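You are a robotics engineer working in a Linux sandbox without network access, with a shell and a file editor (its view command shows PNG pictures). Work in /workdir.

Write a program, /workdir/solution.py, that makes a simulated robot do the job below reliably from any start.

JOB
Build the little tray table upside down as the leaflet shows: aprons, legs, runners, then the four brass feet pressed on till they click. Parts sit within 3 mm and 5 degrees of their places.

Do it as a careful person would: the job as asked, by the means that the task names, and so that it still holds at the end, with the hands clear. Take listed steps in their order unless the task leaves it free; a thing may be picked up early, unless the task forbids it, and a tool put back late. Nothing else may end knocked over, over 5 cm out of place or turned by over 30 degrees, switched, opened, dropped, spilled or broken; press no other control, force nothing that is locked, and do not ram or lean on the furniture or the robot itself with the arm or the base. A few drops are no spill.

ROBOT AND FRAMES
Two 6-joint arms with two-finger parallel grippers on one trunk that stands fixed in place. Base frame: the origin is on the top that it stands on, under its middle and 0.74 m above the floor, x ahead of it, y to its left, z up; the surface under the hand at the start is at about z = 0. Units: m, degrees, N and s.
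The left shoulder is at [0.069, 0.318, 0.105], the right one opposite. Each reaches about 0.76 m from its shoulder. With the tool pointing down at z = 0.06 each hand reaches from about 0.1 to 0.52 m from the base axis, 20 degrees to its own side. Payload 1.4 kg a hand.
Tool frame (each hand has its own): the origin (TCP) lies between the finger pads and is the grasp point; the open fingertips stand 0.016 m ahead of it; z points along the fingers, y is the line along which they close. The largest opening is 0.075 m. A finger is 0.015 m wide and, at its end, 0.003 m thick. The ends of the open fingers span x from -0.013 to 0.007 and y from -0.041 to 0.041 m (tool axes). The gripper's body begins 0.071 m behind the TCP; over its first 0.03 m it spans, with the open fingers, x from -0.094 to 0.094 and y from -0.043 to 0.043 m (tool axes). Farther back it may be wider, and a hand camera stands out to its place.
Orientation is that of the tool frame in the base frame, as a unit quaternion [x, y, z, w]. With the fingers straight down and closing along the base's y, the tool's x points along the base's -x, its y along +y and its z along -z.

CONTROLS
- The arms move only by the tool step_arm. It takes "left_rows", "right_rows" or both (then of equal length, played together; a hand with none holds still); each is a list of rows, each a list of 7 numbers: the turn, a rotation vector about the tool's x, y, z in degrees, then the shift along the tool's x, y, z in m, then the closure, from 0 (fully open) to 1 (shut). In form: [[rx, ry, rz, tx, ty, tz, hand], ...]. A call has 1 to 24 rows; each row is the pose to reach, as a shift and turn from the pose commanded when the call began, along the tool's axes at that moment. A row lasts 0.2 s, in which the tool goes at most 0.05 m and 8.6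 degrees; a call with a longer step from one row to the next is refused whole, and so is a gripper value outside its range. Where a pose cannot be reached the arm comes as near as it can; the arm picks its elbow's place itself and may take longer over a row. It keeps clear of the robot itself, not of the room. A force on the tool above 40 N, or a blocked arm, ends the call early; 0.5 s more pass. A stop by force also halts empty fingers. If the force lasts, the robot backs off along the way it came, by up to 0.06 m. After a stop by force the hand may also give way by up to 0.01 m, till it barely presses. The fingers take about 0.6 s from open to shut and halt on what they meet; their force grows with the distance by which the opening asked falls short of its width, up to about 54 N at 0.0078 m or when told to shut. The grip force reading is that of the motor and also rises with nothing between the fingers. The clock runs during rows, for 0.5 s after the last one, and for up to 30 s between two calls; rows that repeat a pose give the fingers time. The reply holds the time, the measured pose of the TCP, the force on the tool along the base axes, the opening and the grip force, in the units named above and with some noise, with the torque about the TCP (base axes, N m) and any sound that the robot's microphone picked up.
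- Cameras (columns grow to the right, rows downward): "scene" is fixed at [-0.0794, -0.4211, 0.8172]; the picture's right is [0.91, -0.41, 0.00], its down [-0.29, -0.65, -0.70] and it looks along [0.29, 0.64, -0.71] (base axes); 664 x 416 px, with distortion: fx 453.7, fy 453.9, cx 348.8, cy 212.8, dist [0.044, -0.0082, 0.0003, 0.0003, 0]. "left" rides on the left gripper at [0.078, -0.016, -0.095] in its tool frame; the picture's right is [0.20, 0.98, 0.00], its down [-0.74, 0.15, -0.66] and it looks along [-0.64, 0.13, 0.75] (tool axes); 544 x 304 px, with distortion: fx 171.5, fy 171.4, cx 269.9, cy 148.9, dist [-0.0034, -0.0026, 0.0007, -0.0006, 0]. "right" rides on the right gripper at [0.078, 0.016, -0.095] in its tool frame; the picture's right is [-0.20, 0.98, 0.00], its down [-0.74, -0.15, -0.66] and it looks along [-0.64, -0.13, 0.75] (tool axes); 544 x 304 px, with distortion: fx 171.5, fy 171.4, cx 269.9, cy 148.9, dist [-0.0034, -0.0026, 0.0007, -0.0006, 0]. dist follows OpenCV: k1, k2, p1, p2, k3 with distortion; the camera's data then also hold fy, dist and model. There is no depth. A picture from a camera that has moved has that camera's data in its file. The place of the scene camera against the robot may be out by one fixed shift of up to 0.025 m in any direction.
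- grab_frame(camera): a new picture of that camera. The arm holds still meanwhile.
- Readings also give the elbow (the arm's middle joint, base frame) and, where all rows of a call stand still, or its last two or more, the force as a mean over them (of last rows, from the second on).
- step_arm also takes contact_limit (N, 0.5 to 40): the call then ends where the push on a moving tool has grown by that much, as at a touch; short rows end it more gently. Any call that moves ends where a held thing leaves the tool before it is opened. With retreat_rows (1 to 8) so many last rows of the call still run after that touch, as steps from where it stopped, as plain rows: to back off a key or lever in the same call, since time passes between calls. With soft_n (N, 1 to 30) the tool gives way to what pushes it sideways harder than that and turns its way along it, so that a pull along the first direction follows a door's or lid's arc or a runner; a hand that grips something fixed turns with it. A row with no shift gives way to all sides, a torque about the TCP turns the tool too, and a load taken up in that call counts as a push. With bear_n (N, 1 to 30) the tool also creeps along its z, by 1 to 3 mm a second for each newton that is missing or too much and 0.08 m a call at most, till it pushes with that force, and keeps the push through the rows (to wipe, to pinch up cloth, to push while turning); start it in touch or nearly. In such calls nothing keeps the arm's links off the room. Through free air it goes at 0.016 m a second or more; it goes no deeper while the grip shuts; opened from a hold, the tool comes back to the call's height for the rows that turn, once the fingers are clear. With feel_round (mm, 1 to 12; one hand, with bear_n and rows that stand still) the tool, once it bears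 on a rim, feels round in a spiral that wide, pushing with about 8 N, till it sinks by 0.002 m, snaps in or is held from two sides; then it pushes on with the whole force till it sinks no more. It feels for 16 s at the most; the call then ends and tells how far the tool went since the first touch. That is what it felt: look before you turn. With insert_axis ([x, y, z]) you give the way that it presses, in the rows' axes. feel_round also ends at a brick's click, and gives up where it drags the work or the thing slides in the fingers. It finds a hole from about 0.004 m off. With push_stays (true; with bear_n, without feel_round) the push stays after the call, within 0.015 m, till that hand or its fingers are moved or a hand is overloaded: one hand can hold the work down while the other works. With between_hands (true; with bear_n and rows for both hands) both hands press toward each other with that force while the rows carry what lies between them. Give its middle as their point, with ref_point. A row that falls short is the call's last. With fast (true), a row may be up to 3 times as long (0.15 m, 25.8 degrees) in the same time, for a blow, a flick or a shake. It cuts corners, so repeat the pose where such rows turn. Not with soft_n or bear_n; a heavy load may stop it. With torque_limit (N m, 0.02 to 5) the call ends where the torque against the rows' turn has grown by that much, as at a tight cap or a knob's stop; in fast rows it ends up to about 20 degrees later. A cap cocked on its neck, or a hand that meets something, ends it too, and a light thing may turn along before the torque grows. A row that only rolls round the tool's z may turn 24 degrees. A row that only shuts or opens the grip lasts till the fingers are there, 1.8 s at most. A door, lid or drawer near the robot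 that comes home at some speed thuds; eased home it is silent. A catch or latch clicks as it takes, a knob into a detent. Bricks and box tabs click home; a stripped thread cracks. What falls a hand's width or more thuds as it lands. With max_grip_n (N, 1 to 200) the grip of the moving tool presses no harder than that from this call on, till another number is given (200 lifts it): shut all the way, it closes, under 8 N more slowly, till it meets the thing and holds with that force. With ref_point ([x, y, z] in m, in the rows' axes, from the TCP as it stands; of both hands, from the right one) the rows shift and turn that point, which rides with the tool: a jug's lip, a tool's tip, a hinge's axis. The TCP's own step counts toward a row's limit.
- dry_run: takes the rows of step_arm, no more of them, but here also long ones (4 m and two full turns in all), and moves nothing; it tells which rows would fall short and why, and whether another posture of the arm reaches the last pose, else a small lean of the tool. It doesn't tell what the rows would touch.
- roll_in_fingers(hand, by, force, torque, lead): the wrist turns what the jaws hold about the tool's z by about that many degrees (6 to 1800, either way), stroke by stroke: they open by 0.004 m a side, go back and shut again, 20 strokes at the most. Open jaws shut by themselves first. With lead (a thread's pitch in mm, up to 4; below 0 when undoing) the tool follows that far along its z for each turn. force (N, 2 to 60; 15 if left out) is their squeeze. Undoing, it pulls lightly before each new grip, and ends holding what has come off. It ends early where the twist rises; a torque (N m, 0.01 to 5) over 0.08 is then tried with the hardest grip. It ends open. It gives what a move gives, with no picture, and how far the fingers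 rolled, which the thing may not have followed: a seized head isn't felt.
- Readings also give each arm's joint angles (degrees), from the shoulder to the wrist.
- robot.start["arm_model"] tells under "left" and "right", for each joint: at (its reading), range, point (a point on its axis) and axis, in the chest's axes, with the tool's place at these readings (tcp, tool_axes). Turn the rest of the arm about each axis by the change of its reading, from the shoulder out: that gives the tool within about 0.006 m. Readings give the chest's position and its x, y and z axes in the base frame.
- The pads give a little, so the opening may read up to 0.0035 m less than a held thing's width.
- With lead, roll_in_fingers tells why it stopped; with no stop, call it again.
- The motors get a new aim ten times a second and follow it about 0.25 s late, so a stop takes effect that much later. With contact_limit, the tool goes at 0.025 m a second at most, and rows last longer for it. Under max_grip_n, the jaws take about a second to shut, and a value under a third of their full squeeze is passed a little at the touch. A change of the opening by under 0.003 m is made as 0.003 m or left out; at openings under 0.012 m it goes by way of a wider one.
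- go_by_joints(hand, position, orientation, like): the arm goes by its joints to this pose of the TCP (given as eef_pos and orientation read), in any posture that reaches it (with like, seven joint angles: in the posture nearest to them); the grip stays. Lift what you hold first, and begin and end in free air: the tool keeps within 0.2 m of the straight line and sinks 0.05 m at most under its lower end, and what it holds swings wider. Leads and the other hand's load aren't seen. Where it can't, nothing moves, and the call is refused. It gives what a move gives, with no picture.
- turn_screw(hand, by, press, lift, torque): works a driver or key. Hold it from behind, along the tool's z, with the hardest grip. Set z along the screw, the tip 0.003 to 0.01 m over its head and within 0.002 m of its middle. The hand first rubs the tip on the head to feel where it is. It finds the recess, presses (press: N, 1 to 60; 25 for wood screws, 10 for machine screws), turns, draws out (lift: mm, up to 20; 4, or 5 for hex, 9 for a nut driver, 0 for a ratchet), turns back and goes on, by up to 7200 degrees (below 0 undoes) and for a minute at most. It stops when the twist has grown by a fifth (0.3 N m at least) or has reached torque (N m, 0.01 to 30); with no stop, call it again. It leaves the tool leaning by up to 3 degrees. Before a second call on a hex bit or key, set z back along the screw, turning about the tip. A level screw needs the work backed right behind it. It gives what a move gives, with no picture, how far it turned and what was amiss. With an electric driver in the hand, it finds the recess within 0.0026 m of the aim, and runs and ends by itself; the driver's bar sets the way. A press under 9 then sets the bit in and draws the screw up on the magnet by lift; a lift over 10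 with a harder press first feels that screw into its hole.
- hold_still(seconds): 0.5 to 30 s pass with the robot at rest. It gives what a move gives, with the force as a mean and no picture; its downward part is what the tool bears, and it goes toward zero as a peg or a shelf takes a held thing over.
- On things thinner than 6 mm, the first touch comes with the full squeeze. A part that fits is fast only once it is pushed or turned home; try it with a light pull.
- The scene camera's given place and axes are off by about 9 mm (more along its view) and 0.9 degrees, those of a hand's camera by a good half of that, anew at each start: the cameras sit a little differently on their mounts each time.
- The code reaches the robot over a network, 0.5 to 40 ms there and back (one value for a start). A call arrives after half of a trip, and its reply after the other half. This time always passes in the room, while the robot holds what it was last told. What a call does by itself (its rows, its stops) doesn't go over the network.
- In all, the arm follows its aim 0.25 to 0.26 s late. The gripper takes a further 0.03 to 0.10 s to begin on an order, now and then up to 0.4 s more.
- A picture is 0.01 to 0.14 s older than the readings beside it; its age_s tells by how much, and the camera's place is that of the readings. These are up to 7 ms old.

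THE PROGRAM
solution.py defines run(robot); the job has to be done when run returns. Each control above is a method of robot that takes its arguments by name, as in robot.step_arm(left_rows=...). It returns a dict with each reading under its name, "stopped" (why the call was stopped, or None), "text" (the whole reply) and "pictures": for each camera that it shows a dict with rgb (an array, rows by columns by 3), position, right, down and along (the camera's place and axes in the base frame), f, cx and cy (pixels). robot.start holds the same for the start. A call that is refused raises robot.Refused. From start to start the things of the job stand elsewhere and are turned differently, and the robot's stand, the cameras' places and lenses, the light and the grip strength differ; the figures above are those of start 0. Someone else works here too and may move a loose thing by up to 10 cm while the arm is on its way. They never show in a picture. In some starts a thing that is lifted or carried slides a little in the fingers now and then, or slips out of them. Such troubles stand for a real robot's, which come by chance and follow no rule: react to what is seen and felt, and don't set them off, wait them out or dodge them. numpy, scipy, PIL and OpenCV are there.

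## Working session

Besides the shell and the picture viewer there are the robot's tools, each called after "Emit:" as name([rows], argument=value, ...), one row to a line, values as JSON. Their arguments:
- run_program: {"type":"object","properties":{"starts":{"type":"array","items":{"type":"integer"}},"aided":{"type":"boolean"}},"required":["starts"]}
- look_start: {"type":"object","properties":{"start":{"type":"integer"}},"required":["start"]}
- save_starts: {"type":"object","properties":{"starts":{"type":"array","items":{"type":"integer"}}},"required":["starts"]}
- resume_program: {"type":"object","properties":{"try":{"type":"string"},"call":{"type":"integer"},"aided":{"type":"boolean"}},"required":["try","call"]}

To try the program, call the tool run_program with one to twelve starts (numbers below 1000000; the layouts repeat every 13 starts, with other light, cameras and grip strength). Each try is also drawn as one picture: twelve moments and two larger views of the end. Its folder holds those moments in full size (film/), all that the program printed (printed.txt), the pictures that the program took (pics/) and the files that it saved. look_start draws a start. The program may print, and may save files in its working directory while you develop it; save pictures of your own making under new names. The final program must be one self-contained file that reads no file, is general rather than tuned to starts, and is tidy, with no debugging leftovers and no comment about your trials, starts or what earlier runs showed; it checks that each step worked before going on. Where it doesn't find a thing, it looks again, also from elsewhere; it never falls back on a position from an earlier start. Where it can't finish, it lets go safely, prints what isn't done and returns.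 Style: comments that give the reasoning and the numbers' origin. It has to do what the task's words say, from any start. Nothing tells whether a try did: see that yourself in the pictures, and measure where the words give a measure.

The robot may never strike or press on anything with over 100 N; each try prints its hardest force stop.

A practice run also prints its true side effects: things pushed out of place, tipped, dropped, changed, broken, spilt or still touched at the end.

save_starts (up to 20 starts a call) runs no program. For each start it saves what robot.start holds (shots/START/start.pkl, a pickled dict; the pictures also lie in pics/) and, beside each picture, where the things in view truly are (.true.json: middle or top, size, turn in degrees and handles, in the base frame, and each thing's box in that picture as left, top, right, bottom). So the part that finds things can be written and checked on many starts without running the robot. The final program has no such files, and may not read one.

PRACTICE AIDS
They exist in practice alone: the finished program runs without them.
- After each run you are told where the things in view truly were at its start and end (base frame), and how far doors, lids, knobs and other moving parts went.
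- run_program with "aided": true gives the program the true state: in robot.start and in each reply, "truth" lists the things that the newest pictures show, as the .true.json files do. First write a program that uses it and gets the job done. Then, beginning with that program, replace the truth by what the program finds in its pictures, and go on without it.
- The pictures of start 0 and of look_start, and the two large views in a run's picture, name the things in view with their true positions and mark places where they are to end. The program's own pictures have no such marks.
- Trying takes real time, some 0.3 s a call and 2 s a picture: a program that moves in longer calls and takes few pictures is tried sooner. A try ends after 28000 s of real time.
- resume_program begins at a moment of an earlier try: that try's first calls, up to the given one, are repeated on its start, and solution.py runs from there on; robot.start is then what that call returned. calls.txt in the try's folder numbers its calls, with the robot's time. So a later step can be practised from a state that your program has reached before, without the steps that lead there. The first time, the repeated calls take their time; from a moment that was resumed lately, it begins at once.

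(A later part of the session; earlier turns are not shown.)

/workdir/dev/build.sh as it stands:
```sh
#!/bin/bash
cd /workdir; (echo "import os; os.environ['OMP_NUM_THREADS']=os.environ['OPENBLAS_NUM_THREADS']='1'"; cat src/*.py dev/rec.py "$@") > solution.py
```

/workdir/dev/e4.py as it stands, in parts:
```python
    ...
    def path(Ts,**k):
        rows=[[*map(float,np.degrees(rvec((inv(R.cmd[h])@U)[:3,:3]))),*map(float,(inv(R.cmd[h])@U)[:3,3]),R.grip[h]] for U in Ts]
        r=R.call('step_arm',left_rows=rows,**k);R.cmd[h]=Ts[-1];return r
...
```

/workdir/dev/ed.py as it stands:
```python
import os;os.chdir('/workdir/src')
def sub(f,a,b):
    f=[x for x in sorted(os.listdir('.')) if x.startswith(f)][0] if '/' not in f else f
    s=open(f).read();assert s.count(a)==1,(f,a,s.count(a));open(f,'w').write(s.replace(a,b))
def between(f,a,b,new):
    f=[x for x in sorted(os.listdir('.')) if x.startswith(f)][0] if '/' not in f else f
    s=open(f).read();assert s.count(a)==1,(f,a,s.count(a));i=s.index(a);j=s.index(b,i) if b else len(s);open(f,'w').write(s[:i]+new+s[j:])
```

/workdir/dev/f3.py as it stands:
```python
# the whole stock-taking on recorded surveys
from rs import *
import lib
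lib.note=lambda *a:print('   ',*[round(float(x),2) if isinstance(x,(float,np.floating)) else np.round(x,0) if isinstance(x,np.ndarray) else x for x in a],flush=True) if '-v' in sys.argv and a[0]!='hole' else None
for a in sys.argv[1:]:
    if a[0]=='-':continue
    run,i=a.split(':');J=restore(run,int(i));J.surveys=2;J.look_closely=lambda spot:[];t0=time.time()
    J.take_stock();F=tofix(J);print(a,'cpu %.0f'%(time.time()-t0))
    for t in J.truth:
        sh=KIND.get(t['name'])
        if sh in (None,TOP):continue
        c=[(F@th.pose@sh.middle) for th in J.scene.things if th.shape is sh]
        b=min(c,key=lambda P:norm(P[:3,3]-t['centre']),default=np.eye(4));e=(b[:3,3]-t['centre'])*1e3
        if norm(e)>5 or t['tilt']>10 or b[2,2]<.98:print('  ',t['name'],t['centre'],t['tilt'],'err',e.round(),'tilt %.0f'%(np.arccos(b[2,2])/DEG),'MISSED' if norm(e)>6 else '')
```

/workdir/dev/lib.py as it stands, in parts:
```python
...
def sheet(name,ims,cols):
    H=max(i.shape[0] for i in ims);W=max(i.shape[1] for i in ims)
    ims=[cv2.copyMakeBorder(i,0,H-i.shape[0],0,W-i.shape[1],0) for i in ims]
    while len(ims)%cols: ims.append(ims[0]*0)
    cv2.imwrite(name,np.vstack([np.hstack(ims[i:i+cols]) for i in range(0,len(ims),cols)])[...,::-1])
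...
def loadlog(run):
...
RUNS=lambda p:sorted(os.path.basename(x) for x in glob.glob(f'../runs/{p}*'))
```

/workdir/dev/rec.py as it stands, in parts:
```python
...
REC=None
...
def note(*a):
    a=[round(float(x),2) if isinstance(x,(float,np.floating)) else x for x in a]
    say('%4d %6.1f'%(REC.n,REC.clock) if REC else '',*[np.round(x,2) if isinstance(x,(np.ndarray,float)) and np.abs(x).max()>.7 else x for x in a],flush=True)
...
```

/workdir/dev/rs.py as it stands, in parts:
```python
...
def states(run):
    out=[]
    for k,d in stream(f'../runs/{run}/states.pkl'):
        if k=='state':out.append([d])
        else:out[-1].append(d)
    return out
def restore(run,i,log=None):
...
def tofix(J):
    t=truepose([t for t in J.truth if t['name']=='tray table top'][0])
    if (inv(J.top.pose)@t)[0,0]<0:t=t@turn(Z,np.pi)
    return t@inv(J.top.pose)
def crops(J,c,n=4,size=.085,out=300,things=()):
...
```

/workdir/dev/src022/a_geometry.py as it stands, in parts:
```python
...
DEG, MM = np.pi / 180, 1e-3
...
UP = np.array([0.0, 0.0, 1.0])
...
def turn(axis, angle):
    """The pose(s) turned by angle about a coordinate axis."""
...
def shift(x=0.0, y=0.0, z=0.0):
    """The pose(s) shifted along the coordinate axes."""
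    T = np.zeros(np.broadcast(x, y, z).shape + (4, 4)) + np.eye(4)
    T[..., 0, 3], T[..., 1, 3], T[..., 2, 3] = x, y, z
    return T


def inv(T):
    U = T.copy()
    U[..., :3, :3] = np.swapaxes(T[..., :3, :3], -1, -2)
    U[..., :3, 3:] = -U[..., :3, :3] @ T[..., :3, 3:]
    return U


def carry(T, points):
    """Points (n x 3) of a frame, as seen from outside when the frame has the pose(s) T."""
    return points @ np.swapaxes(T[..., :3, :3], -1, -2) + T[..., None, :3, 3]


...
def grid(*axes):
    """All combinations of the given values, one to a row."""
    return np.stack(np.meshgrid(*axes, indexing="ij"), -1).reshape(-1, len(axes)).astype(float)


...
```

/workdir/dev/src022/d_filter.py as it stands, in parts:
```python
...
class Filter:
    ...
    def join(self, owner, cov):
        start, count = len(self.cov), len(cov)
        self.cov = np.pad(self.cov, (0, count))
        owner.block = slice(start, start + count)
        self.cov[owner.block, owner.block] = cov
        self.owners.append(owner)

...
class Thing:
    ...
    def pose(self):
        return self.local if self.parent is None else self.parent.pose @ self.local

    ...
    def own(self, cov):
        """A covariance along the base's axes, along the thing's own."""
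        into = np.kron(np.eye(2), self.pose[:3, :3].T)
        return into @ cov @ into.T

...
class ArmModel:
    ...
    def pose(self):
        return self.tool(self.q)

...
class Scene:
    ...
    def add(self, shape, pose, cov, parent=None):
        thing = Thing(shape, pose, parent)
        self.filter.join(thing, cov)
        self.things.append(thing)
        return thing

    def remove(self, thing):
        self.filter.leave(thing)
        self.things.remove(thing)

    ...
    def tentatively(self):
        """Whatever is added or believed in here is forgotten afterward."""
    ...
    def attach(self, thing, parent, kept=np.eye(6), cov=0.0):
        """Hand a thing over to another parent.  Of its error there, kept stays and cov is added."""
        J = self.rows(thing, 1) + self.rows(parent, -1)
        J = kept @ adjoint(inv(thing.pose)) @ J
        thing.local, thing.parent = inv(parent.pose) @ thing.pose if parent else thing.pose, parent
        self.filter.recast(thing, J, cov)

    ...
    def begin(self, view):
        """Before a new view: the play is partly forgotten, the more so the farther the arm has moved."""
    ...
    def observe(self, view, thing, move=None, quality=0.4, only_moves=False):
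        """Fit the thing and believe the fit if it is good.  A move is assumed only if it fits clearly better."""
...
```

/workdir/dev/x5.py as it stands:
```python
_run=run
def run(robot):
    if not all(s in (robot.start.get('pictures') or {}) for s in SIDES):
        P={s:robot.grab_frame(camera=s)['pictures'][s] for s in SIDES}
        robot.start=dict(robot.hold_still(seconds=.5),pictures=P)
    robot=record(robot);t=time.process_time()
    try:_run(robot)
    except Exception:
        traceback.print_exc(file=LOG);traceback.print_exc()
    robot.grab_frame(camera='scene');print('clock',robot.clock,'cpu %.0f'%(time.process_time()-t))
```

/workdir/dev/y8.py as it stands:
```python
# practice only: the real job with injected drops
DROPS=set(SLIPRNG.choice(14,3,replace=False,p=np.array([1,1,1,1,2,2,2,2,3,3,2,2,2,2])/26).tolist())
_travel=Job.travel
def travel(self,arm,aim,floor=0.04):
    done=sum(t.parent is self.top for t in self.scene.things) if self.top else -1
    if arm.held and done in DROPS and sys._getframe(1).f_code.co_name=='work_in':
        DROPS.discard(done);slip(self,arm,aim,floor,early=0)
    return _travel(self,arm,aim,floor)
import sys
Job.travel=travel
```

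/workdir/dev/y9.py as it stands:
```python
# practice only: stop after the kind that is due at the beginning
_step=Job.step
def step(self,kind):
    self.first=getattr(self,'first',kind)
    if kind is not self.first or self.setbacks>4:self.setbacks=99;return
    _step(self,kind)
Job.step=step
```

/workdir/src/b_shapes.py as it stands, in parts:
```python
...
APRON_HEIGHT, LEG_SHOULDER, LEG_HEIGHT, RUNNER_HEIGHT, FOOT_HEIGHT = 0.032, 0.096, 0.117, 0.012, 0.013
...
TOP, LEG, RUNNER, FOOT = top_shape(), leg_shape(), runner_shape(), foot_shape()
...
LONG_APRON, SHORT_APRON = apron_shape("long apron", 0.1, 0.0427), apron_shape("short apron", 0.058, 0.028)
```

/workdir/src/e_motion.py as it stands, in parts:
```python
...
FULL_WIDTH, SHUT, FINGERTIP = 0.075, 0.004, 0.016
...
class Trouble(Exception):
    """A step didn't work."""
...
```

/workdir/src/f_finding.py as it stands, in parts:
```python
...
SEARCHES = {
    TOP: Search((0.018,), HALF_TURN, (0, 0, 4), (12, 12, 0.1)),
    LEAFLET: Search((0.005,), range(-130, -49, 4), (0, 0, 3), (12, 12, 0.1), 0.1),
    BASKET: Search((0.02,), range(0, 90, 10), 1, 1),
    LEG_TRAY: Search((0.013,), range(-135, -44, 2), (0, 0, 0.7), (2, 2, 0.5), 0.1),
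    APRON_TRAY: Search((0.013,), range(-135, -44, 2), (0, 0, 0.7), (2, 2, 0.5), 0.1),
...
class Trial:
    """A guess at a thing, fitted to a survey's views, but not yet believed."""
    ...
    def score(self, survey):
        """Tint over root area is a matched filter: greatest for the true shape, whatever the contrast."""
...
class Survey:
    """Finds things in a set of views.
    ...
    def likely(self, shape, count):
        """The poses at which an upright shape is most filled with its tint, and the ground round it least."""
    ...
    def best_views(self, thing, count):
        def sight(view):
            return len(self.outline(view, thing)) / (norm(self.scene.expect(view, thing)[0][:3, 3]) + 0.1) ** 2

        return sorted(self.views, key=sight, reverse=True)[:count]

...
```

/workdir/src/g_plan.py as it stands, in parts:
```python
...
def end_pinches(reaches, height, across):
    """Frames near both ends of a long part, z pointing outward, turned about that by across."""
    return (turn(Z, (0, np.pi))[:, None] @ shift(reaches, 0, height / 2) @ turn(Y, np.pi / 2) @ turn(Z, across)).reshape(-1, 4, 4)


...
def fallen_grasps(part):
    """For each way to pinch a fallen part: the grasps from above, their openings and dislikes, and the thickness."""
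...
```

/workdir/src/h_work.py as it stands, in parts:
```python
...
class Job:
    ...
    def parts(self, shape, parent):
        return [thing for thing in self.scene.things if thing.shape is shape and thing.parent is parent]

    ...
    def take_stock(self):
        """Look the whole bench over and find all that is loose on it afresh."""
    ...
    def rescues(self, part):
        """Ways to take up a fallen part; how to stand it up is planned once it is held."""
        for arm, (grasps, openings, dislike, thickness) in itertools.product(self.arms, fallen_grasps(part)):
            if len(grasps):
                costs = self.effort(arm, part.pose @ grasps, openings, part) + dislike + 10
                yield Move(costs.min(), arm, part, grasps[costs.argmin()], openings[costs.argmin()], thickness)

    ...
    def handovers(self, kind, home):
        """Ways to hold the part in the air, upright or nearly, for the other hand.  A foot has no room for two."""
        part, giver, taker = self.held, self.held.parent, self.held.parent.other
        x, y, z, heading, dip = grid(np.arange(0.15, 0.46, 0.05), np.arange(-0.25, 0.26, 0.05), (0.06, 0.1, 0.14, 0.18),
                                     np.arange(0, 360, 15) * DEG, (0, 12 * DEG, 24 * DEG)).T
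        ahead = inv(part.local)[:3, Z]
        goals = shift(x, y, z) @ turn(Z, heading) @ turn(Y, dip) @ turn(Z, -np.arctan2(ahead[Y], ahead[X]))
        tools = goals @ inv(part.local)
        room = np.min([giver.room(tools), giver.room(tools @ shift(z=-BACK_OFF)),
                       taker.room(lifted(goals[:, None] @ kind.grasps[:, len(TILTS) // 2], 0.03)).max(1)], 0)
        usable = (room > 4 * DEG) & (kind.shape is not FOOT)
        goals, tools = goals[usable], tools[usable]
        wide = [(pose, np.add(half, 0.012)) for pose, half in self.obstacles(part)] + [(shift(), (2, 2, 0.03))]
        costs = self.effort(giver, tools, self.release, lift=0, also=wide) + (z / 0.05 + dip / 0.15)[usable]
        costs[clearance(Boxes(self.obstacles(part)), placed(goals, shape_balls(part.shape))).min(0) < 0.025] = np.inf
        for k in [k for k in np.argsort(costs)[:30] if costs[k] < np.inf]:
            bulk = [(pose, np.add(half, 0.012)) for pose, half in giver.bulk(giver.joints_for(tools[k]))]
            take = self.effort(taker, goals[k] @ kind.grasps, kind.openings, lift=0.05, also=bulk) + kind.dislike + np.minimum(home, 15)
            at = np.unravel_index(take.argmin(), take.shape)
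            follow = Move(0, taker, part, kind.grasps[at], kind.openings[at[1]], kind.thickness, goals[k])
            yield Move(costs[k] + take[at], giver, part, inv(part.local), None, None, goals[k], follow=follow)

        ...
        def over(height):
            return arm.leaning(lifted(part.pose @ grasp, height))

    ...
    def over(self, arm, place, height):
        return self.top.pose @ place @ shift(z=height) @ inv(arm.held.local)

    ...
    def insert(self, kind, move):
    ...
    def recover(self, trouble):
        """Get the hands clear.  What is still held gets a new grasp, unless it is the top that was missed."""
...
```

```bash
cd /workdir/dev; sed -i 's/J.surveys=2;J.look_closely/J.surveys=1+(i!="0");J.look_closely/' f3.py; python3 - <<'E'
from rs import *
A=[]
for r in RUNS('021')+RUNS('022')+RUNS('019')+RUNS('016'):
    try:n=len(states(r))
    except Exception as e:print(r,e);continue
    A+=[f'{r}:{i}' for i in range(min(n,4)) if len(states(r)[i])>=3]
open('/tmp/list','w').write(' '.join(A));print(len(A))
E
bash build.sh dev/slip.py dev/y9.py dev/x5.py; nohup python3 f3.py $(cat /tmp/list) > /tmp/f3.out 2>&1 &
```

```text
016_start40 [Errno 2] No such file or directory: '../runs/016_start40/states.pkl'
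016_start41 [Errno 2] No such file or directory: '../runs/016_start41/states.pkl'
016_start44 [Errno 2] No such file or directory: '../runs/016_start44/states.pkl'
016_start45 [Errno 2] No such file or directory: '../runs/016_start45/states.pkl'
39
```

Emit:
resume_program(try="022_start63", call=174, aided=true)

```text
start 63: the program ran to its end; ended at 977 s after 374 calls; force stops 0; side effects: none; picture: runs/023_start63/film.png
truly, at the start (base frame, m): tray table top middle [0.295, 0.23, 0.009], turned -90.0 degrees; long apron middle [0.365, -0.048, 0.021], turned -86.0 degrees; short apron middle [0.276, -0.054, 0.021], turned -86.0 degrees; foot runner middle [0.162, 0.478, 0.017], turned 19.0 degrees; long apron middle [0.41, -0.045, 0.021], turned -86.0 degrees; short apron middle [0.321, -0.051, 0.021], turned -86.0 degrees; foot runner middle [0.166, -0.016, 0.016], turned 55.0 degrees; forked leg middle [0.375, 0.65, 0.064], turned -90.0 degrees; forked leg middle [0.375, 0.58, 0.064], turned -90.0 degrees; forked leg middle [0.375, 0.51, 0.064], turned -90.0 degrees; forked leg middle [0.375, 0.44, 0.064], turned -90.0 degrees; brass foot middle [0.271, 0.67, 0.012], turned 62.0 degrees; brass foot middle [0.429, 0.355, 0.007], turned 91.0 degrees; brass foot middle [0.261, 0.386, 0.007], turned 42.0 degrees; brass foot middle [0.291, 0.538, 0.012], turned -160.0 degrees; patchwork cloth middle [0.329, -0.333, 0.024], its own corners [[0.332, -0.345, 0.006], [0.3, -0.449, 0.006], [0.359, -0.296, 0.031], [0.298, -0.28, 0.014]], 15% lying open
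truly, at the end (base frame, m): tray table top middle [0.295, 0.23, 0.009], turned -90.0 degrees; long apron middle [0.361, 0.23, 0.027], turned -90.0 degrees; short apron middle [0.295, 0.122, 0.027], turned 0.0 degrees; foot runner middle [0.162, 0.478, 0.017], turned 19.0 degrees; long apron middle [0.229, 0.23, 0.027], turned -90.0 degrees; short apron middle [0.283, 0.368, 0.012], turned 0.0 degrees; foot runner middle [0.166, -0.016, 0.016], turned 55.0 degrees; forked leg middle [0.375, 0.65, 0.064], turned -90.0 degrees; forked leg middle [0.375, 0.58, 0.064], turned -90.0 degrees; forked leg middle [0.375, 0.51, 0.064], turned -90.0 degrees; forked leg middle [0.375, 0.44, 0.064], turned -90.0 degrees; brass foot middle [0.271, 0.67, 0.012], turned 62.0 degrees; brass foot middle [0.429, 0.355, 0.007], turned 91.0 degrees; brass foot middle [0.261, 0.387, 0.007], turned 42.0 degrees; brass foot middle [0.291, 0.538, 0.012], turned -160.0 degrees; leg tray middle [0.31, 0.545, 0.012], turned -90.0 degrees
Setback: the top is nowhere to be seen
Setback: the top is nowhere to be seen
Setback: the top is nowhere to be seen
Setback: the top is nowhere to be seen
Setback: the top is nowhere to be seen
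Setback: the top is nowhere to be seen
Setback: the top is nowhere to be seen
Setback: the top is nowhere to be seen
Setback: the top is nowhere to be seen
Not fitted: 2 x long apron, 2 x short apron, 4 x leg, 2 x runner, 4 x foot
clock 958.8 cpu 180
```

```bash
cd /workdir/dev; head -20 ../runs/023_start63/log.txt | cut -c1-200; cat /tmp/f3.out
```

```text
  52  391.1 stock cpu 20 
  52  391.1 no truth AttributeError("'NoneType' object has no attribute 'pose'")
  52  391.1 SETBACK the top is nowhere to be seen
  92  460.3 stock cpu 20 
  92  460.3 no truth AttributeError("'NoneType' object has no attribute 'pose'")
  92  460.3 SETBACK the top is nowhere to be seen
 130  529.8 stock cpu 14 
 130  529.8 no truth AttributeError("'NoneType' object has no attribute 'pose'")
 130  529.8 SETBACK the top is nowhere to be seen
 170  594.4 stock cpu 21 
 170  594.4 no truth AttributeError("'NoneType' object has no attribute 'pose'")
 170  594.4 SETBACK the top is nowhere to be seen
 210  667.7 stock cpu 19 
 210  667.7 no truth AttributeError("'NoneType' object has no attribute 'pose'")
 210  667.7 SETBACK the top is nowhere to be seen
 250  738.1 stock cpu 24 
 250  738.1 no truth AttributeError("'NoneType' object has no attribute 'pose'")
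 250  738.1 SETBACK the top is nowhere to be seen
 290  813.9 stock cpu 21 
 290  813.9 no truth AttributeError("'NoneType' object has no attribute 'pose'")
```

```bash
cd /workdir/dev; ps aux | grep f3 | head -3; cat /tmp/f3.out; cat > t.py <<'E'
from rs import *
import lib
lib.note=lambda *a:None
log=loadlog('023_start63');print([(n,list(r['pictures'])) for n,k,r in log[:6]])
print(len(glob.glob('../runs/023_start63/pics/*.png')),sum(len(r['pictures']) for n,k,r in log))
E
python3 t.py; ls ../runs/023_start63/pics | head -8
```

```text
agent    10381  0.0  0.0   4320  2656 ?        S    13:02   0:00 grep f3
[('start', ['left', 'right']), ('step_arm', []), ('step_arm', []), ('go_by_joints', []), ('step_arm', []), ('grab_frame', ['left'])]
166 166
207_left.json
207_left.png
208_right.json
208_right.png
214_left.json
214_left.png
220_right.json
220_right.png
```

```bash
cd /workdir/dev; cat > t.py <<'E'
from rs import *
import lib
lib.note=lambda *a:None
J=restore('023_start63',0)
S=Survey(J.scene,J.groups[0]);print(len(S.views))
for p in S.likely(TOP,3):
    t=Trial(S,TOP,p);print((p[:3,3]*1e3).round(),round(np.arctan2(p[1,0],p[0,0])/DEG),t.quality,t.score(S),t.share,(t.pose[:3,3]*1e3).round())
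    with J.scene.tentatively():
        th=J.scene.add(TOP,p,SEARCHES[TOP].cov)
        for v in S.best_views(th,10):
            J.scene.begin(v);f=J.scene.observe(v,th,quality=.6);print('   ',v.number,f.points,round(f.quality,2),round(f.surprise,1))
    break
E
python3 t.py
```

```text
18
[292. 230.   0.] 92 0.12531492608325848 33.31807145802264 0.7259082204141236 [292. 229.  -0.]
    5 663 0.45 0.5
    4 699 0.47 0.6
    8 371 0.62 0.5
    9 349 0.64 1.3
    7 442 0.4 2.4
    6 314 0.59 1.1
    16 568 0.4 1.8
    17 754 0.55 1.9
    14 430 0.52 1.6
    10 213 0.68 1.1
```

```bash
cd /workdir/dev; cat > mkres.py <<'E'
# mkres.py run i : a driver that begins with the state of that survey
from rs import *
import base64,zlib
st=states(sys.argv[1])[int(sys.argv[2])][0];print('call',st['n'])
open('y10.py','w').write('''import base64,zlib
ST=pickle.loads(zlib.decompress(base64.b64decode(%r)))
def wake(J):
    ALL={s.name:s for s in SEARCHES};own=J.scene.filter.owners
    for a,d in zip(J.arms,ST['arms']):a.errors,a.bench_colour=d['errors'],d['bench_colour']
    for n,P,par in ST['things']:J.scene.add(ALL[n],P,np.eye(6))
    for t,(n,P,par) in zip(own[2:],ST['things']):t.parent=None if par is None else own[par]
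    J.scene.filter.cov=ST['cov'];J.setbacks=ST['setbacks'];J.top=J.parts(TOP,None)[0];J.surveys=1
    J.recover(Trouble())
Job.wake=wake
'''%base64.b64encode(zlib.compress(pickle.dumps(st))))
E
python3 mkres.py 022_start63 1; bash build.sh dev/slip.py dev/y9.py dev/y10.py dev/x5.py; cat /tmp/f3.out
```

```text
call 175
```

Emit:
resume_program(try="022_start63", call=174, aided=true)

```text
start 63: the program ran to its end; ended at 1478 s after 465 calls; force stops 0; side effects: none; picture: runs/024_start63/film.png
truly, at the start (base frame, m): tray table top middle [0.295, 0.23, 0.009], turned -90.0 degrees; long apron middle [0.365, -0.048, 0.021], turned -86.0 degrees; short apron middle [0.276, -0.054, 0.021], turned -86.0 degrees; foot runner middle [0.162, 0.478, 0.017], turned 19.0 degrees; long apron middle [0.41, -0.045, 0.021], turned -86.0 degrees; short apron middle [0.321, -0.051, 0.021], turned -86.0 degrees; foot runner middle [0.166, -0.016, 0.016], turned 55.0 degrees; forked leg middle [0.375, 0.65, 0.064], turned -90.0 degrees; forked leg middle [0.375, 0.58, 0.064], turned -90.0 degrees; forked leg middle [0.375, 0.51, 0.064], turned -90.0 degrees; forked leg middle [0.375, 0.44, 0.064], turned -90.0 degrees; brass foot middle [0.271, 0.67, 0.012], turned 62.0 degrees; brass foot middle [0.429, 0.355, 0.007], turned 91.0 degrees; brass foot middle [0.261, 0.386, 0.007], turned 42.0 degrees; brass foot middle [0.291, 0.538, 0.012], turned -160.0 degrees; patchwork cloth middle [0.329, -0.333, 0.024], its own corners [[0.332, -0.345, 0.006], [0.3, -0.449, 0.006], [0.359, -0.296, 0.031], [0.298, -0.28, 0.014]], 15% lying open
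truly, at the end (base frame, m): tray table top middle [0.295, 0.23, 0.009], turned -90.0 degrees; long apron middle [0.361, 0.23, 0.027], turned -90.0 degrees; short apron middle [0.295, 0.122, 0.027], turned 0.0 degrees; foot runner middle [0.163, 0.478, 0.017], turned 19.0 degrees; long apron middle [0.23, 0.23, 0.027], turned -90.0 degrees; short apron middle [0.418, 0.371, 0.01], turned 1.0 degrees; foot runner middle [0.166, -0.016, 0.016], turned 55.0 degrees; forked leg middle [0.375, 0.65, 0.064], turned -90.0 degrees; forked leg middle [0.375, 0.58, 0.064], turned -90.0 degrees; forked leg middle [0.375, 0.511, 0.064], turned -90.0 degrees; forked leg middle [0.375, 0.441, 0.064], turned -90.0 degrees; brass foot middle [0.271, 0.67, 0.012], turned 62.0 degrees; brass foot middle [0.433, 0.348, 0.007], turned 81.0 degrees; brass foot middle [0.379, 0.392, 0.007], turned 64.0 degrees; brass foot middle [0.291, 0.538, 0.012], turned -160.0 degrees; leg tray middle [0.31, 0.545, 0.012], turned -90.0 degrees
Setback: no short apron can be brought to its place
Setback: no short apron can be brought to its place
Not fitted: 1 x short apron, 4 x leg, 2 x runner, 4 x foot
clock 1448.2 cpu 528
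```

```bash
cd /workdir/dev; W=190 ./S 024_start63; cat /tmp/f3.out; python3 rs.py short 024_start63:1 024_start63:2
```

```text
  84  498.2 fallen short apron [288. 362.  11.] 71/0.50 71/0.50 72/0.51 71/0.50 71/0.50 31/0.25 29/0.23 0/0.35
  84  498.2 found short apron [286.76 350.57  21.28] [ 0.01  8.01 -5.99] 0.51 0.8 71.8 False
  84  498.2 TRUTH short apron [0.283, 0.368, 0.012] 127 err [-0. -1. -0.] tilt 127 
  84  498.2 MOVE short apron left  [286.73 350.62  21.26] [371.73 349.6   21.26]  35.4 [ 95.95 -94.75  47.44 -68.02  11.54  -7.35] 0.0
  94  549.8 shoved 0 [85.17 -0.67 -0.02] [84.99 -1.02  0.  ] [-1.1, -0.3, 0.4]
 177  731.2 fallen short apron [366. 368.  11.] 52/0.48 52/0.48 52/0.48 52/0.48 51/0.48 42/0.39 51/0.47 37/0.35
 177  731.2 found short apron [367.52 353.9   14.22] [-0.22 -9.47 -3.2 ] 0.48 0.7 52.16 False
 189  785.3 fallen foot [328. 388.  11.] 12/0.44 7/0.27 9/0.35 12/0.44 10/0.38 4/0.15 11/0.40 12/0.44
 201  826.5 fallen foot [318. 358.  50.] 0/0.00 0/0.07 0/0.00 0/0.00 0/0.00 0/0.00 0/0.00 0/0.07
 201  826.5 TRUTH short apron [0.363, 0.374, 0.01] 109 err [-1. -0. -1.] tilt 109 
 201  826.5 MOVE short apron left  [367.38 353.77  14.35] [422.28 357.05  14.35]  33.97 [-100.22   -3.76   40.93   75.9   -13.85  -13.99] 0.0
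 211  872.2 shoved 0 [58.68  3.93 -0.72] [54.9   3.28  0.  ] [-1.3, 0.0, 0.7]
 297 1053.1 fallen short apron [422. 364.  11.] 52/0.50 52/0.50 52/0.50 52/0.50 52/0.50 52/0.50 52/0.50 17/0.17
 297 1053.1 found short apron [422.06 351.22  15.94] [-0.05 -9.03 -4.3 ] 0.5 0.77 52.13 False
 309 1107.0 fallen foot [382. 386.  11.] 12/0.42 17/0.58 14/0.47 12/0.40 10/0.34 14/0.47 11/0.37 9/0.32
 321 1150.5 fallen foot [436. 342.  11.] 12/0.36 10/0.32 13/0.40 13/0.40 18/0.54 13/0.41 16/0.49 8/0.23
 321 1150.5 found foot [442.5  344.79   5.33] [-10.    -0.    -0.04] 0.54 0.47 17.68 False
 321 1150.5 TRUTH brass foot [0.433, 0.348, 0.007] 0 err [ 0. -1. -2.] tilt 90 
 321 1150.5 TRUTH short apron [0.418, 0.371, 0.01] 115 err [-1. -0. -1.] tilt 116 
 321 1150.5 SETBACK no short apron can be brought to its place
 391 1295.8 TRUTH brass foot [0.433, 0.348, 0.007] 0 err [-0.  1. -2.] tilt 90 
 391 1295.8 TRUTH short apron [0.418, 0.371, 0.01] 115 err [ 0.  0. -1.] tilt 115 
 391 1295.8 SETBACK no short apron can be brought to its place
 461 1448.2 TRUTH brass foot [0.433, 0.348, 0.007] 0 err [ 0.  1. -3.] tilt 90 
 461 1448.2 TRUTH short apron [0.418, 0.371, 0.01] 115 err [ 0.  0. -1.] tilt 115 
021_start55:0 cpu 68
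021_start55:1 cpu 22
021_start57:0 cpu 50
   foot runner [0.171, -0.036, 0.018] 26 err [-0.  0. -1.] tilt 25 
021_start57:1 cpu 45
021_start58:0 cpu 58
021_start59:0 cpu 55
021_start60:0 cpu 72
021_start60:1 cpu 37
021_start61:0 cpu 71
021_start61:1 cpu 55
022_start62:0 cpu 70
022_start62:1 cpu 68
   long apron [0.359, -0.162, 0.019] 90 err [ 1. -1. -1.] tilt 90 
022_start62:2 cpu 72
   forked leg [0.29, 0.367, 0.016] 92 err [-1. -0. -1.] tilt 91 
022_start62:3 cpu 61
   foot runner [0.3, 0.268, 0.012] 90 err [-0.  0. -0.] tilt 89 
022_start63:0 cpu 70
022_start63:1 cpu 94
   short apron [0.283, 0.368, 0.012] 127 err [ 0. -0. -0.] tilt 127 
022_start63:2 cpu 165
   short apron [0.283, 0.368, 0.012] 127 err [-0. -0. -0.] tilt 126 
   forked leg [0.376, 0.38, 0.026] 86 err [-0. -0. -1.] tilt 86 
022_start63:3 cpu 57
   short apron [0.283, 0.368, 0.012] 127 err [ 0.  0. -1.] tilt 127 
   forked leg [0.376, 0.38, 0.026] 86 err [-0. -1. -0.] tilt 86 
022_start64:0 cpu 59
   foot runner [0.175, -0.007, 0.019] 11 err [-0. -1. -0.] tilt 10 
   brass foot [0.173, 0.707, 0.007] 0 err [  27. -170.    4.] tilt 0 MISSED
022_start64:1 cpu 141
   short apron [0.298, 0.205, 0.022] 90 err [-0.  0. -1.] tilt 89 
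   foot runner [0.175, -0.007, 0.019] 11 err [ 0. -1. -1.] tilt 11 
   brass foot [0.173, 0.707, 0.007] 0 err [  27. -171.    4.] tilt 0 MISSED
022_start64:2 cpu 96
   foot runner [0.175, -0.007, 0.019] 11 err [-0. -1. -1.] tilt 11 
   forked leg [0.415, 0.513, 0.016] 92 err [-0.  1. -1.] tilt 91 
022_start64:3 cpu 110
   foot runner [0.175, -0.007, 0.019] 11 err [-0. -0. -1.] tilt 11 
   forked leg [0.106, 0.121, 0.011] 92 err [-0.  0. -1.] tilt 91 
022_start65:0 cpu 54
022_start65:1 cpu 78
   forked leg [0.061, 0.468, 0.011] 92 err [ 1.  2. -1.] tilt 91 
022_start65:2 cpu 99
   forked leg [0.106, 0.118, 0.011] 92 err [-1.  1. -1.] tilt 91 
022_start65:3 cpu 43
   brass foot [0.105, -0.056, 0.007] 180 err [-2.  1. -1.] tilt 180 
022_start66:0 cpu 63
022_start66:1 cpu 113
   forked leg [0.219, 0.455, 0.02] 99 err [ 0. -0. -0.] tilt 99 
022_start69:0 cpu 78
022_start69:1 cpu 129
   long apron [0.344, -0.284, 0.015] 79 err [ 2.  0. -1.] tilt 79 
022_start69:2 cpu 85
022_start69:3 cpu 61
019_start53:0 cpu 76
019_start53:1 cpu 137
   forked leg [0.43, 0.185, 0.019] 104 err [ 1.  0. -1.] tilt 104 
019_start53:2 cpu 98
   brass foot [0.354, 0.487, 0.012] 180 err [-12. -39.  -1.] tilt 0 MISSED
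019_start54:0 cpu 66
019_start54:1 cpu 224
   short apron [0.456, -0.254, 0.004] 90 err [-187. -212.   16.] tilt 0 MISSED
019_start54:2 cpu 51
   short apron [0.456, -0.254, 0.004] 90 err [ 0. -1. -0.] tilt 89 
019_start54:3 cpu 147
   short apron [0.456, -0.254, 0.004] 90 err [-1. -2.  0.] tilt 92 
{'name': 'short apron', 'centre': [0.363, 0.374, 0.01], 'size': [0.116, 0.008, 0.032], 'yaw': 4.0, 'tilt': 109, 'foot_top_z': [0.0, 0.02]}
{'name': 'short apron', 'centre': [0.418, 0.371, 0.01], 'size': [0.116, 0.008, 0.032], 'yaw': 1.0, 'tilt': 115, 'foot_top_z': [-0.001, 0.02]}
```

View /workdir/pics/a.png

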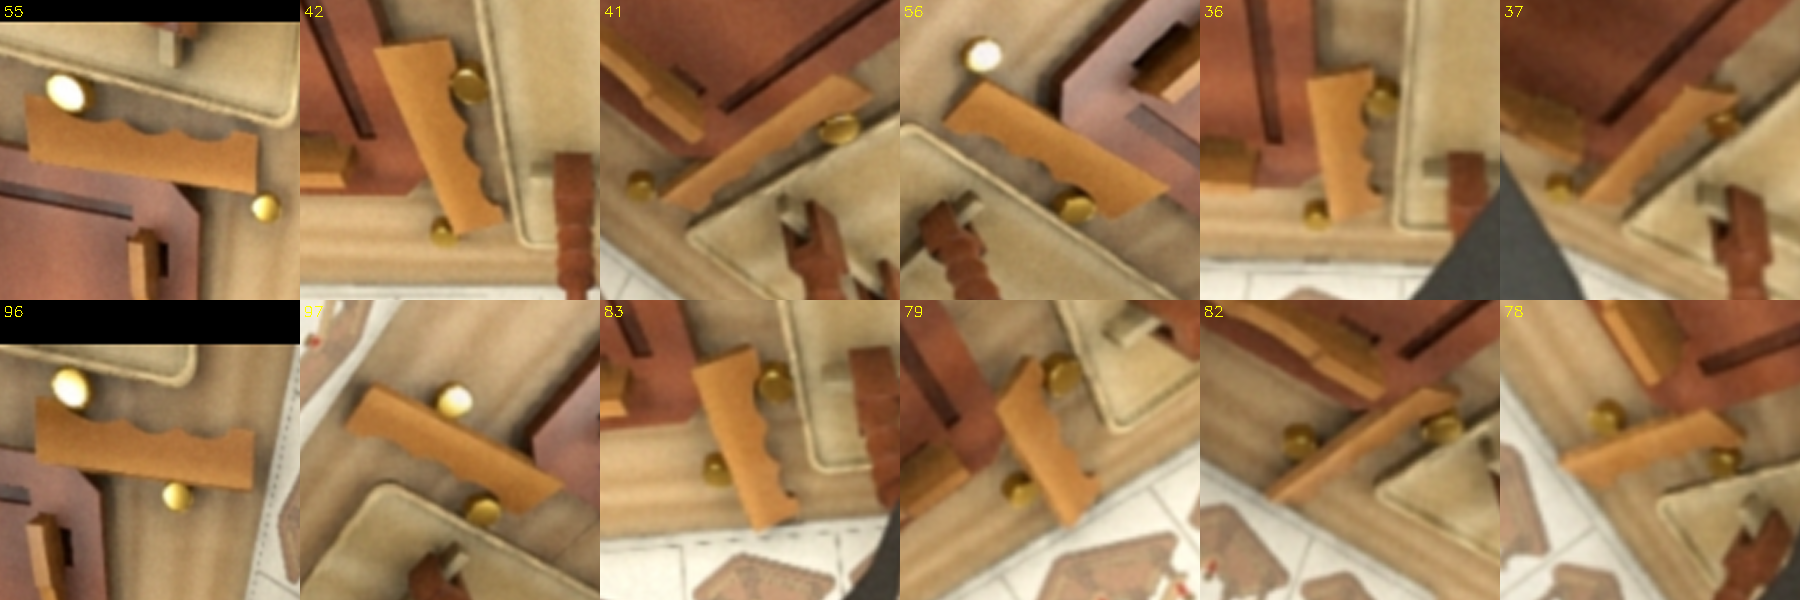

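```bash
cd /workdir/dev; cat > t.py <<'E'
from rs import *
import lib
lib.note=lambda *a:None
for run,i in (('024_start63',0),('024_start63',1),('024_start63',2)):
    J=restore(run,i);J.surveys=2;J.look_closely=lambda spot:[]
    J.take_stock()
    pickle.dump(([(t.shape.name,t.pose,t.parent is not None) for t in J.scene.things],[a.errors for a in J.arms]),open(f'/tmp/st{i}.pkl','wb'))
E
python3 t.py; cat pf.py
```

```text
# plans for fallen parts, with moves taken as done
from pl import *
rng=np.random.default_rng(int(sys.argv[1]))
def drop(J,kind,part):
    sh=kind.shape;home=part.pose[:3,3].copy()
    for _ in range(500):
        u=rng.uniform(0,1.1);c=home*(1-u)+J.top.pose[:3,3]*u+rng.normal(0,.04,3)
        R={LEG:turn(Y,np.pi/2)@turn(Z,rng.integers(2)*np.pi/2),FOOT:turn(Y,rng.choice([1,2])*np.pi/2)}.get(sh,turn(X,rng.choice([-1,1])*np.pi/2))
        P=shift(c[0],c[1])@turn(Z,rng.uniform(0,7))@R@inv(sh.middle);g=float(J.scene.ground(P@sh.middle))
        P[2,3]+=g-carry(P,sh.sharp[:,0])[:,2].min();B=shape_balls(sh).copy();B[:,3]/=1.25
        for dz in ((0,) if sh is FOOT or g>.01 else (0,.008,.01)):
            if clearance(Boxes(J.obstacles(part)[1:]),placed(shift(z=dz)@P,B)).min()>0 and min(norm((a.base()-P@sh.middle)[:2,3]) for a in J.arms)<.47:part.local=shift(z=dz)@P;return
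def apply(J,kind,m):
    p=m.part
    if m.follow:m.arm.held=None;p.parent=None;p.local=m.goal;m=m.follow
    if p.parent is None:
        p.parent=m.arm;p.local=inv(m.grasp);m.arm.held=p;m.arm.q=m.arm.joints_for(m.tools[0]);m.arm.width=m.thickness
        J.regrasp=abs(m.grasp[Z,Y])>.1 or m.grasp[Z,Z]>-np.cos(32*DEG);J.release=m.opening;return
    m.arm.held=None;J.regrasp=False;p.local=m.goal;p.parent=J.top if m.final else None
    if not m.final and m.goal[2,2]<.999 and p.shape is FOOT:
        t=np.arccos(m.goal[2,2])/DEG;c=(m.goal@FOOT.middle)[:3,3];g=float(J.scene.ground(m.goal))
        t=0 if t<52 else 90 if t<126 else 180
        p.local=shift(c[0],c[1],g+(.009 if t==90 else .0065))@turn(Z,np.arctan2(m.goal[1,2],m.goal[0,2]))@turn(Y,t*DEG)@inv(FOOT.middle)
runs=RUNS('015')
for run in rng.permutation(runs)[:int(sys.argv[2])]:
    J=cached(run)
    for kind in J.kinds:
        parts=J.parts(kind.shape,None);n=rng.integers(len(parts)) if parts else 0
        for i,(p,place) in enumerate(zip(parts,kind.places[rng.permutation(len(kind.places))])):
            if i==n:
                drop(J,kind,p);out=[];t=time.time();c=(inv(J.top.pose)@p.pose@p.shape.middle)[:3,3];w=(p.pose@p.shape.middle)[:3,3]
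                others=[q for q in parts[i+1:]];ok=False
                for k in range(10):
                    loose=[J.held or p]
                    m=min(J.moves(kind,loose),key=lambda m:m.cost)
                    if m.cost==np.inf:out.append('STUCK');break
                    T=m.tools[0];what='take' if not J.held else 'IN' if m.final else 'hand' if m.follow else 'put%.0f'%(np.arccos(min(1,m.goal[2,2]))/DEG)
                    out.append('%s %s c%.0f t%.0f'%(what,m.arm.side[0],m.cost,np.arccos(-T[2,2])/DEG)+(' '+str((m.goal[:3,3]*1e3).round().astype(int)) if m.follow else ''))
                    apply(J,kind,m)
                    if what=='IN':ok=True;break
                print(run[-2:],kind.shape.name,(w*1e3).round().astype(int),'on top' if (np.abs(c[:2])<(.13,.095)).all() else '','|'.join(out),'cpu %.0f'%(time.time()-t),flush=True)
                for a in J.arms:a.held=None
                J.regrasp=False
                if ok:continue
            p.local=J.free_places(kind)[0];p.parent=J.top
```

```bash
cd /workdir/dev; cat > e8.py <<'E'
import sys;sys.path.insert(0,'/workdir/dev')
from ed import *
between('g_','''def end_pinches(''','''def fallen_grasps(''','''def end_pinches(reaches, height, across):
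    """Frames near both ends of a long part, z pointing outward, turned about that by across (degrees)."""
    end, reach, angle = grid((0, np.pi), reaches, np.multiply(across, DEG)).T
    return turn(Z, end) @ shift(reach, 0, height / 2) @ turn(Y, np.pi / 2) @ turn(Z, angle)


# Where fallen parts are pinched: frames whose y is the line of closing, the thickness there, and
# the cost of coming at various angles from the frame's z.  Aprons and runners are taken near an end,
# and legs by the block, to be handed over.  A leg that is taken aslant by the shaft can be stood up
# at once, and a foot comes the nearer to standing the more it is taken from its closed end.
# An apron that leans on something is held across its diagonal, 14 degrees off, just to be laid flat.
SQUARE_ON, ASKEW = ((0, 90, 130), (3, 0, 2)), ((0, 90, 130), (33, 30, 32))
ALL_ROUND = turn(Z, np.arange(0, 180, 15) * DEG)
PINCHES = {
    LONG_APRON: [(end_pinches((0.075, 0.092), APRON_HEIGHT, [90]), APRON_HEIGHT, *SQUARE_ON),
                 (end_pinches((0.075, 0.092), APRON_HEIGHT, [76, 104]), APRON_HEIGHT, *ASKEW)],
    SHORT_APRON: [(end_pinches((0.051,), APRON_HEIGHT, [90]), APRON_HEIGHT, *SQUARE_ON),
                  (end_pinches((0.051,), APRON_HEIGHT, [76, 104]), APRON_HEIGHT, *ASKEW)],
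    RUNNER: [(end_pinches((0.045, 0.08), RUNNER_HEIGHT, [90]), RUNNER_HEIGHT, *SQUARE_ON),
             (end_pinches((0.045, 0.08), RUNNER_HEIGHT, [0]), 0.024, *SQUARE_ON)],
    LEG: [(shift(z=0.0735) @ ALL_ROUND, 0.018, (55, 65, 90, 130), (0, 6, 30, 40)),
          (shift(z=0.02) @ turn(X, np.pi) @ ALL_ROUND[::6], 0.022, (0, 90, 130), (12, 6, 8))],
    FOOT: [(FOOT.middle @ ALL_ROUND, 0.018, (0, 55, 70, 85, 140, 150, 165, 180), (0, 3, 8, 25, 30, 36, 55, 55))]}


''')
E
python3 e8.py; cat > t2.py <<'E'
from rs import *
import lib
lib.note=lambda *a:None
def load(i):
    J=restore('024_start63',0);T,E=pickle.load(open(f'/tmp/st{i}.pkl','rb'))
    for t in list(J.scene.things):J.scene.remove(t)
    for a,e in zip(J.arms,E):a.errors=e
    for n,P,fit in T:
        t=J.scene.add(ALL[n],P,np.eye(6)*1e-6)
        if n=='top':J.top=t
        if fit:J.scene.attach(t,J.top)
    return J
if __name__=='__main__':
  for i in range(3):
    J=load(i);p,=J.parts(SHORT_APRON,None)
    for m in J.rescues(p):
        if m.arm.side=='left':print(i,round(m.cost,1),m.opening,((m.tools[0]@shift(z=FINGERTIP))[:3,3]*1e3).round(1),m.tools[0][2,:3].round(2),m.grasp[2,1].round(2))
E
python3 t2.py
```

```text
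0 inf 0.044 [230.4 360.7   7. ] [ 0.51 -0.6  -0.62] 1.0
0 58.5 0.044 [235.6 363.9  11. ] [-0.08 -0.38 -0.92] 0.97
1 inf 0.044 [411.2 370.5   3.4] [ 0.79 -0.32 -0.52] 1.0
1 inf 0.044 [411.7 369.3   3.5] [ 0.66 -0.54 -0.52] 0.97
2 inf 0.044 [466.8 364.8   4.9] [ 0.74 -0.42 -0.52] 1.0
2 inf 0.044 [467.7 363.2   4.7] [ 0.55 -0.63 -0.55] 0.97
```

```bash
cd /workdir/dev; cat > e8.py <<'E'
import sys;sys.path.insert(0,'/workdir/dev')
from ed import *
sub('h_','''        usable = (room > 4 * DEG) & (kind.shape is not FOOT)
''','''        usable = (room > 4 * DEG) & (kind.shape is not FOOT and not 0.1 < abs(part.local[Y, Z]) < 0.99)
''')
sub('h_','''for the other hand.  A foot has no room for two."""''','''for the other hand.

        A foot has no room for two hands, and an apron that is held askew isn't held well enough.
        """''')
E
python3 e8.py; W=150 ./L 022_start64 0 90 | grep -E "foot|TRUTH"; python3 f3.py -v 022_start64:0 | grep -E "foot|cpu"; python3 - <<'E'
from rs import *
J=restore('022_start64',0)
import lib;lib.note=lambda *a:None
J.surveys=1;J.take_stock();F=inv(tofix(J));c=carry(F,np.array([[.173,.707,.007]]))[0];print(c)
sheet('../pics/a.png',crops(J,c,6,.04,200),6)
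E
```

```text
  82  151.5 found foot [189.68 539.48   4.75] [ 0.   -0.01 10.  ] 0.83 0.47 19.83 False
  82  151.5 found foot [319.84 533.13   4.89] [ 0.01 -0.01 10.  ] 0.86 0.39 14.86 False
  82  151.5 found foot [452.05 541.39  -0.65] [-0.    0.01 10.  ] 0.79 0.27 6.58 False
  82  151.5 TRUTH foot runner [0.175, -0.007, 0.019] 11 err [-0. -1. -0.] tilt 10 
  82  151.5 TRUTH brass foot [0.173, 0.707, 0.007] 0 err [  27. -170.    4.] tilt 0 MISSED
    found foot [190. 539.   5.] [ 0. -0. 10.] 0.82 0.47 19.51 False
    found foot [320. 533.   5.] [ 0. -0. 10.] 0.85 0.39 14.79 False
    found foot [452. 542.  -1.] [-0.  0. 10.] 0.77 0.27 6.47 False
022_start64:0 cpu 60
   foot runner [0.175, -0.007, 0.019] 11 err [-0. -1. -0.] tilt 10 
   brass foot [0.173, 0.707, 0.007] 0 err [  27. -170.    4.] tilt 0 MISSED
[0.1621 0.7092 0.007 ]
```

View /workdir/pics/a.png

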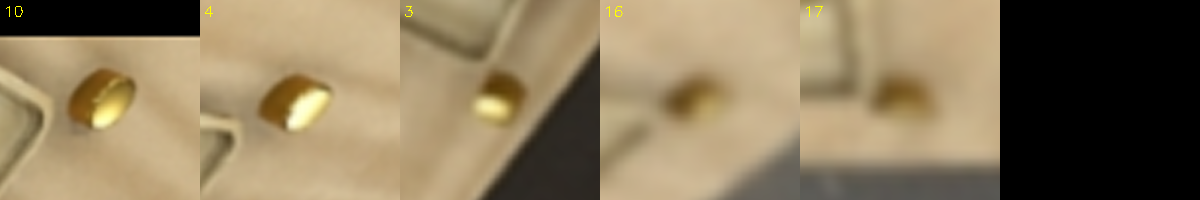

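```bash
cd /workdir/dev; cat > y11.py <<'E'
# practice only: cut hopeless tries short
_step2=Job.step
def step(self,kind):
    if self.setbacks>5 or REC.clock>2300:note('GIVEN UP');self.setbacks=99;return
    _step2(self,kind)
Job.step=step
E
python3 pl.py 015 2>&1 | tail -8 | cut -c1-220; timeout 250 python3 pf.py 5 2 2>&1 | cut -c1-220; bash build.sh dev/slip.py dev/y8.py dev/y11.py dev/x5.py
```

```text
   leg         l [367. 653.] cost 1.4 tip [-2. -1. 58.] tilt 10 open 30  cpu 0.1
   runner      l [194. 425.] cost 2.2 tip [16. -0.  3.] tilt -10 open 36  cpu 0.6
   runner      l [168.  -6.] cost 3.4 tip [16. -0.  2.] tilt -0 open 36  cpu 0.3
   foot        l [323. 532.] cost 1.5 tip [0. 0. 3.] tilt -5 open 30  cpu 1.0
   foot        l [192. 538.] cost 1.9 tip [0. 0. 3.] tilt -5 open 30  cpu 0.7
   foot        l [164. 709.] cost 2.4 tip [0. 0. 4.] tilt -10 open 30  cpu 0.4
   foot        l [454. 540.] cost 3.6 tip [0. 0. 4.] tilt -10 open 30  cpu 0.2
rss 115.8984375
36 long apron [225 109  22] on top take l c11 t0|hand l c3 t90 [ 350 -150  100]|IN r c0 t10 cpu 7
36 short apron [286  51  22] on top take l c17 t0|hand l c7 t90 [ 300 -150  100]|IN r c0 t10 cpu 9
36 leg [323 534  16]  take l c13 t35|put0 l c12 t55|take l c0 t0|IN l c0 t0 cpu 17
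36 runner [240 420  25]  take l c11 t0|hand l c4 t90 [ 250 -250  100]|IN r c0 t20 cpu 19
Traceback (most recent call last):
  File "/workdir/dev/pf.py", line 35, in <module>
    m=min(J.moves(kind,loose),key=lambda m:m.cost)
          ~~~~~~~^^^^^^^^^^^^
  File "/workdir/src/h_work.py", line 312, in moves
    moves += [*self.handovers(kind, home[self.held.parent.other]), *self.landings()]
             ^^^^^^^^^^^^^^^^^^^^^^^^^^^^^^^^^^^^^^^^^^^^^^^^^^^^^^^^^^^^^^^^^^^^^^^
  File "/workdir/src/h_work.py", line 410, in landings
    costs = self.effort(arm, goals @ inv(part.local), self.release) + dislikes[k] + crowding
            ~~~~~~~~~~~^^^^^^^^^^^^^^^^^^^^^^^^^^^^^^^^^^^^^^^^^^^^
  File "/workdir/src/h_work.py", line 272, in effort
    return strain(arm, tools, lift, widths, Boxes([*also, *self.obstacles(skip, self.held)])) + 4 * (apart < 1).sum(-1) ** 3
           ~~~~~~^^^^^^^^^^^^^^^^^^^^^^^^^^^^^^^^^^^^^^^^^^^^^^^^^^^^^^^^^^^^^^^^^^^^^^^^^^^^
  File "/workdir/src/g_plan.py", line 59, in strain
    balls = arm.balls(aims, np.broadcast_to(widths, cost.shape)[lot], load=False)
  File "/workdir/src/e_motion.py", line 238, in balls
    opening = np.multiply.outer(self.width if width is None else width, GRIPPER_OPENING)
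TypeError: unsupported operand type(s) for *: 'NoneType' and 'float'
```

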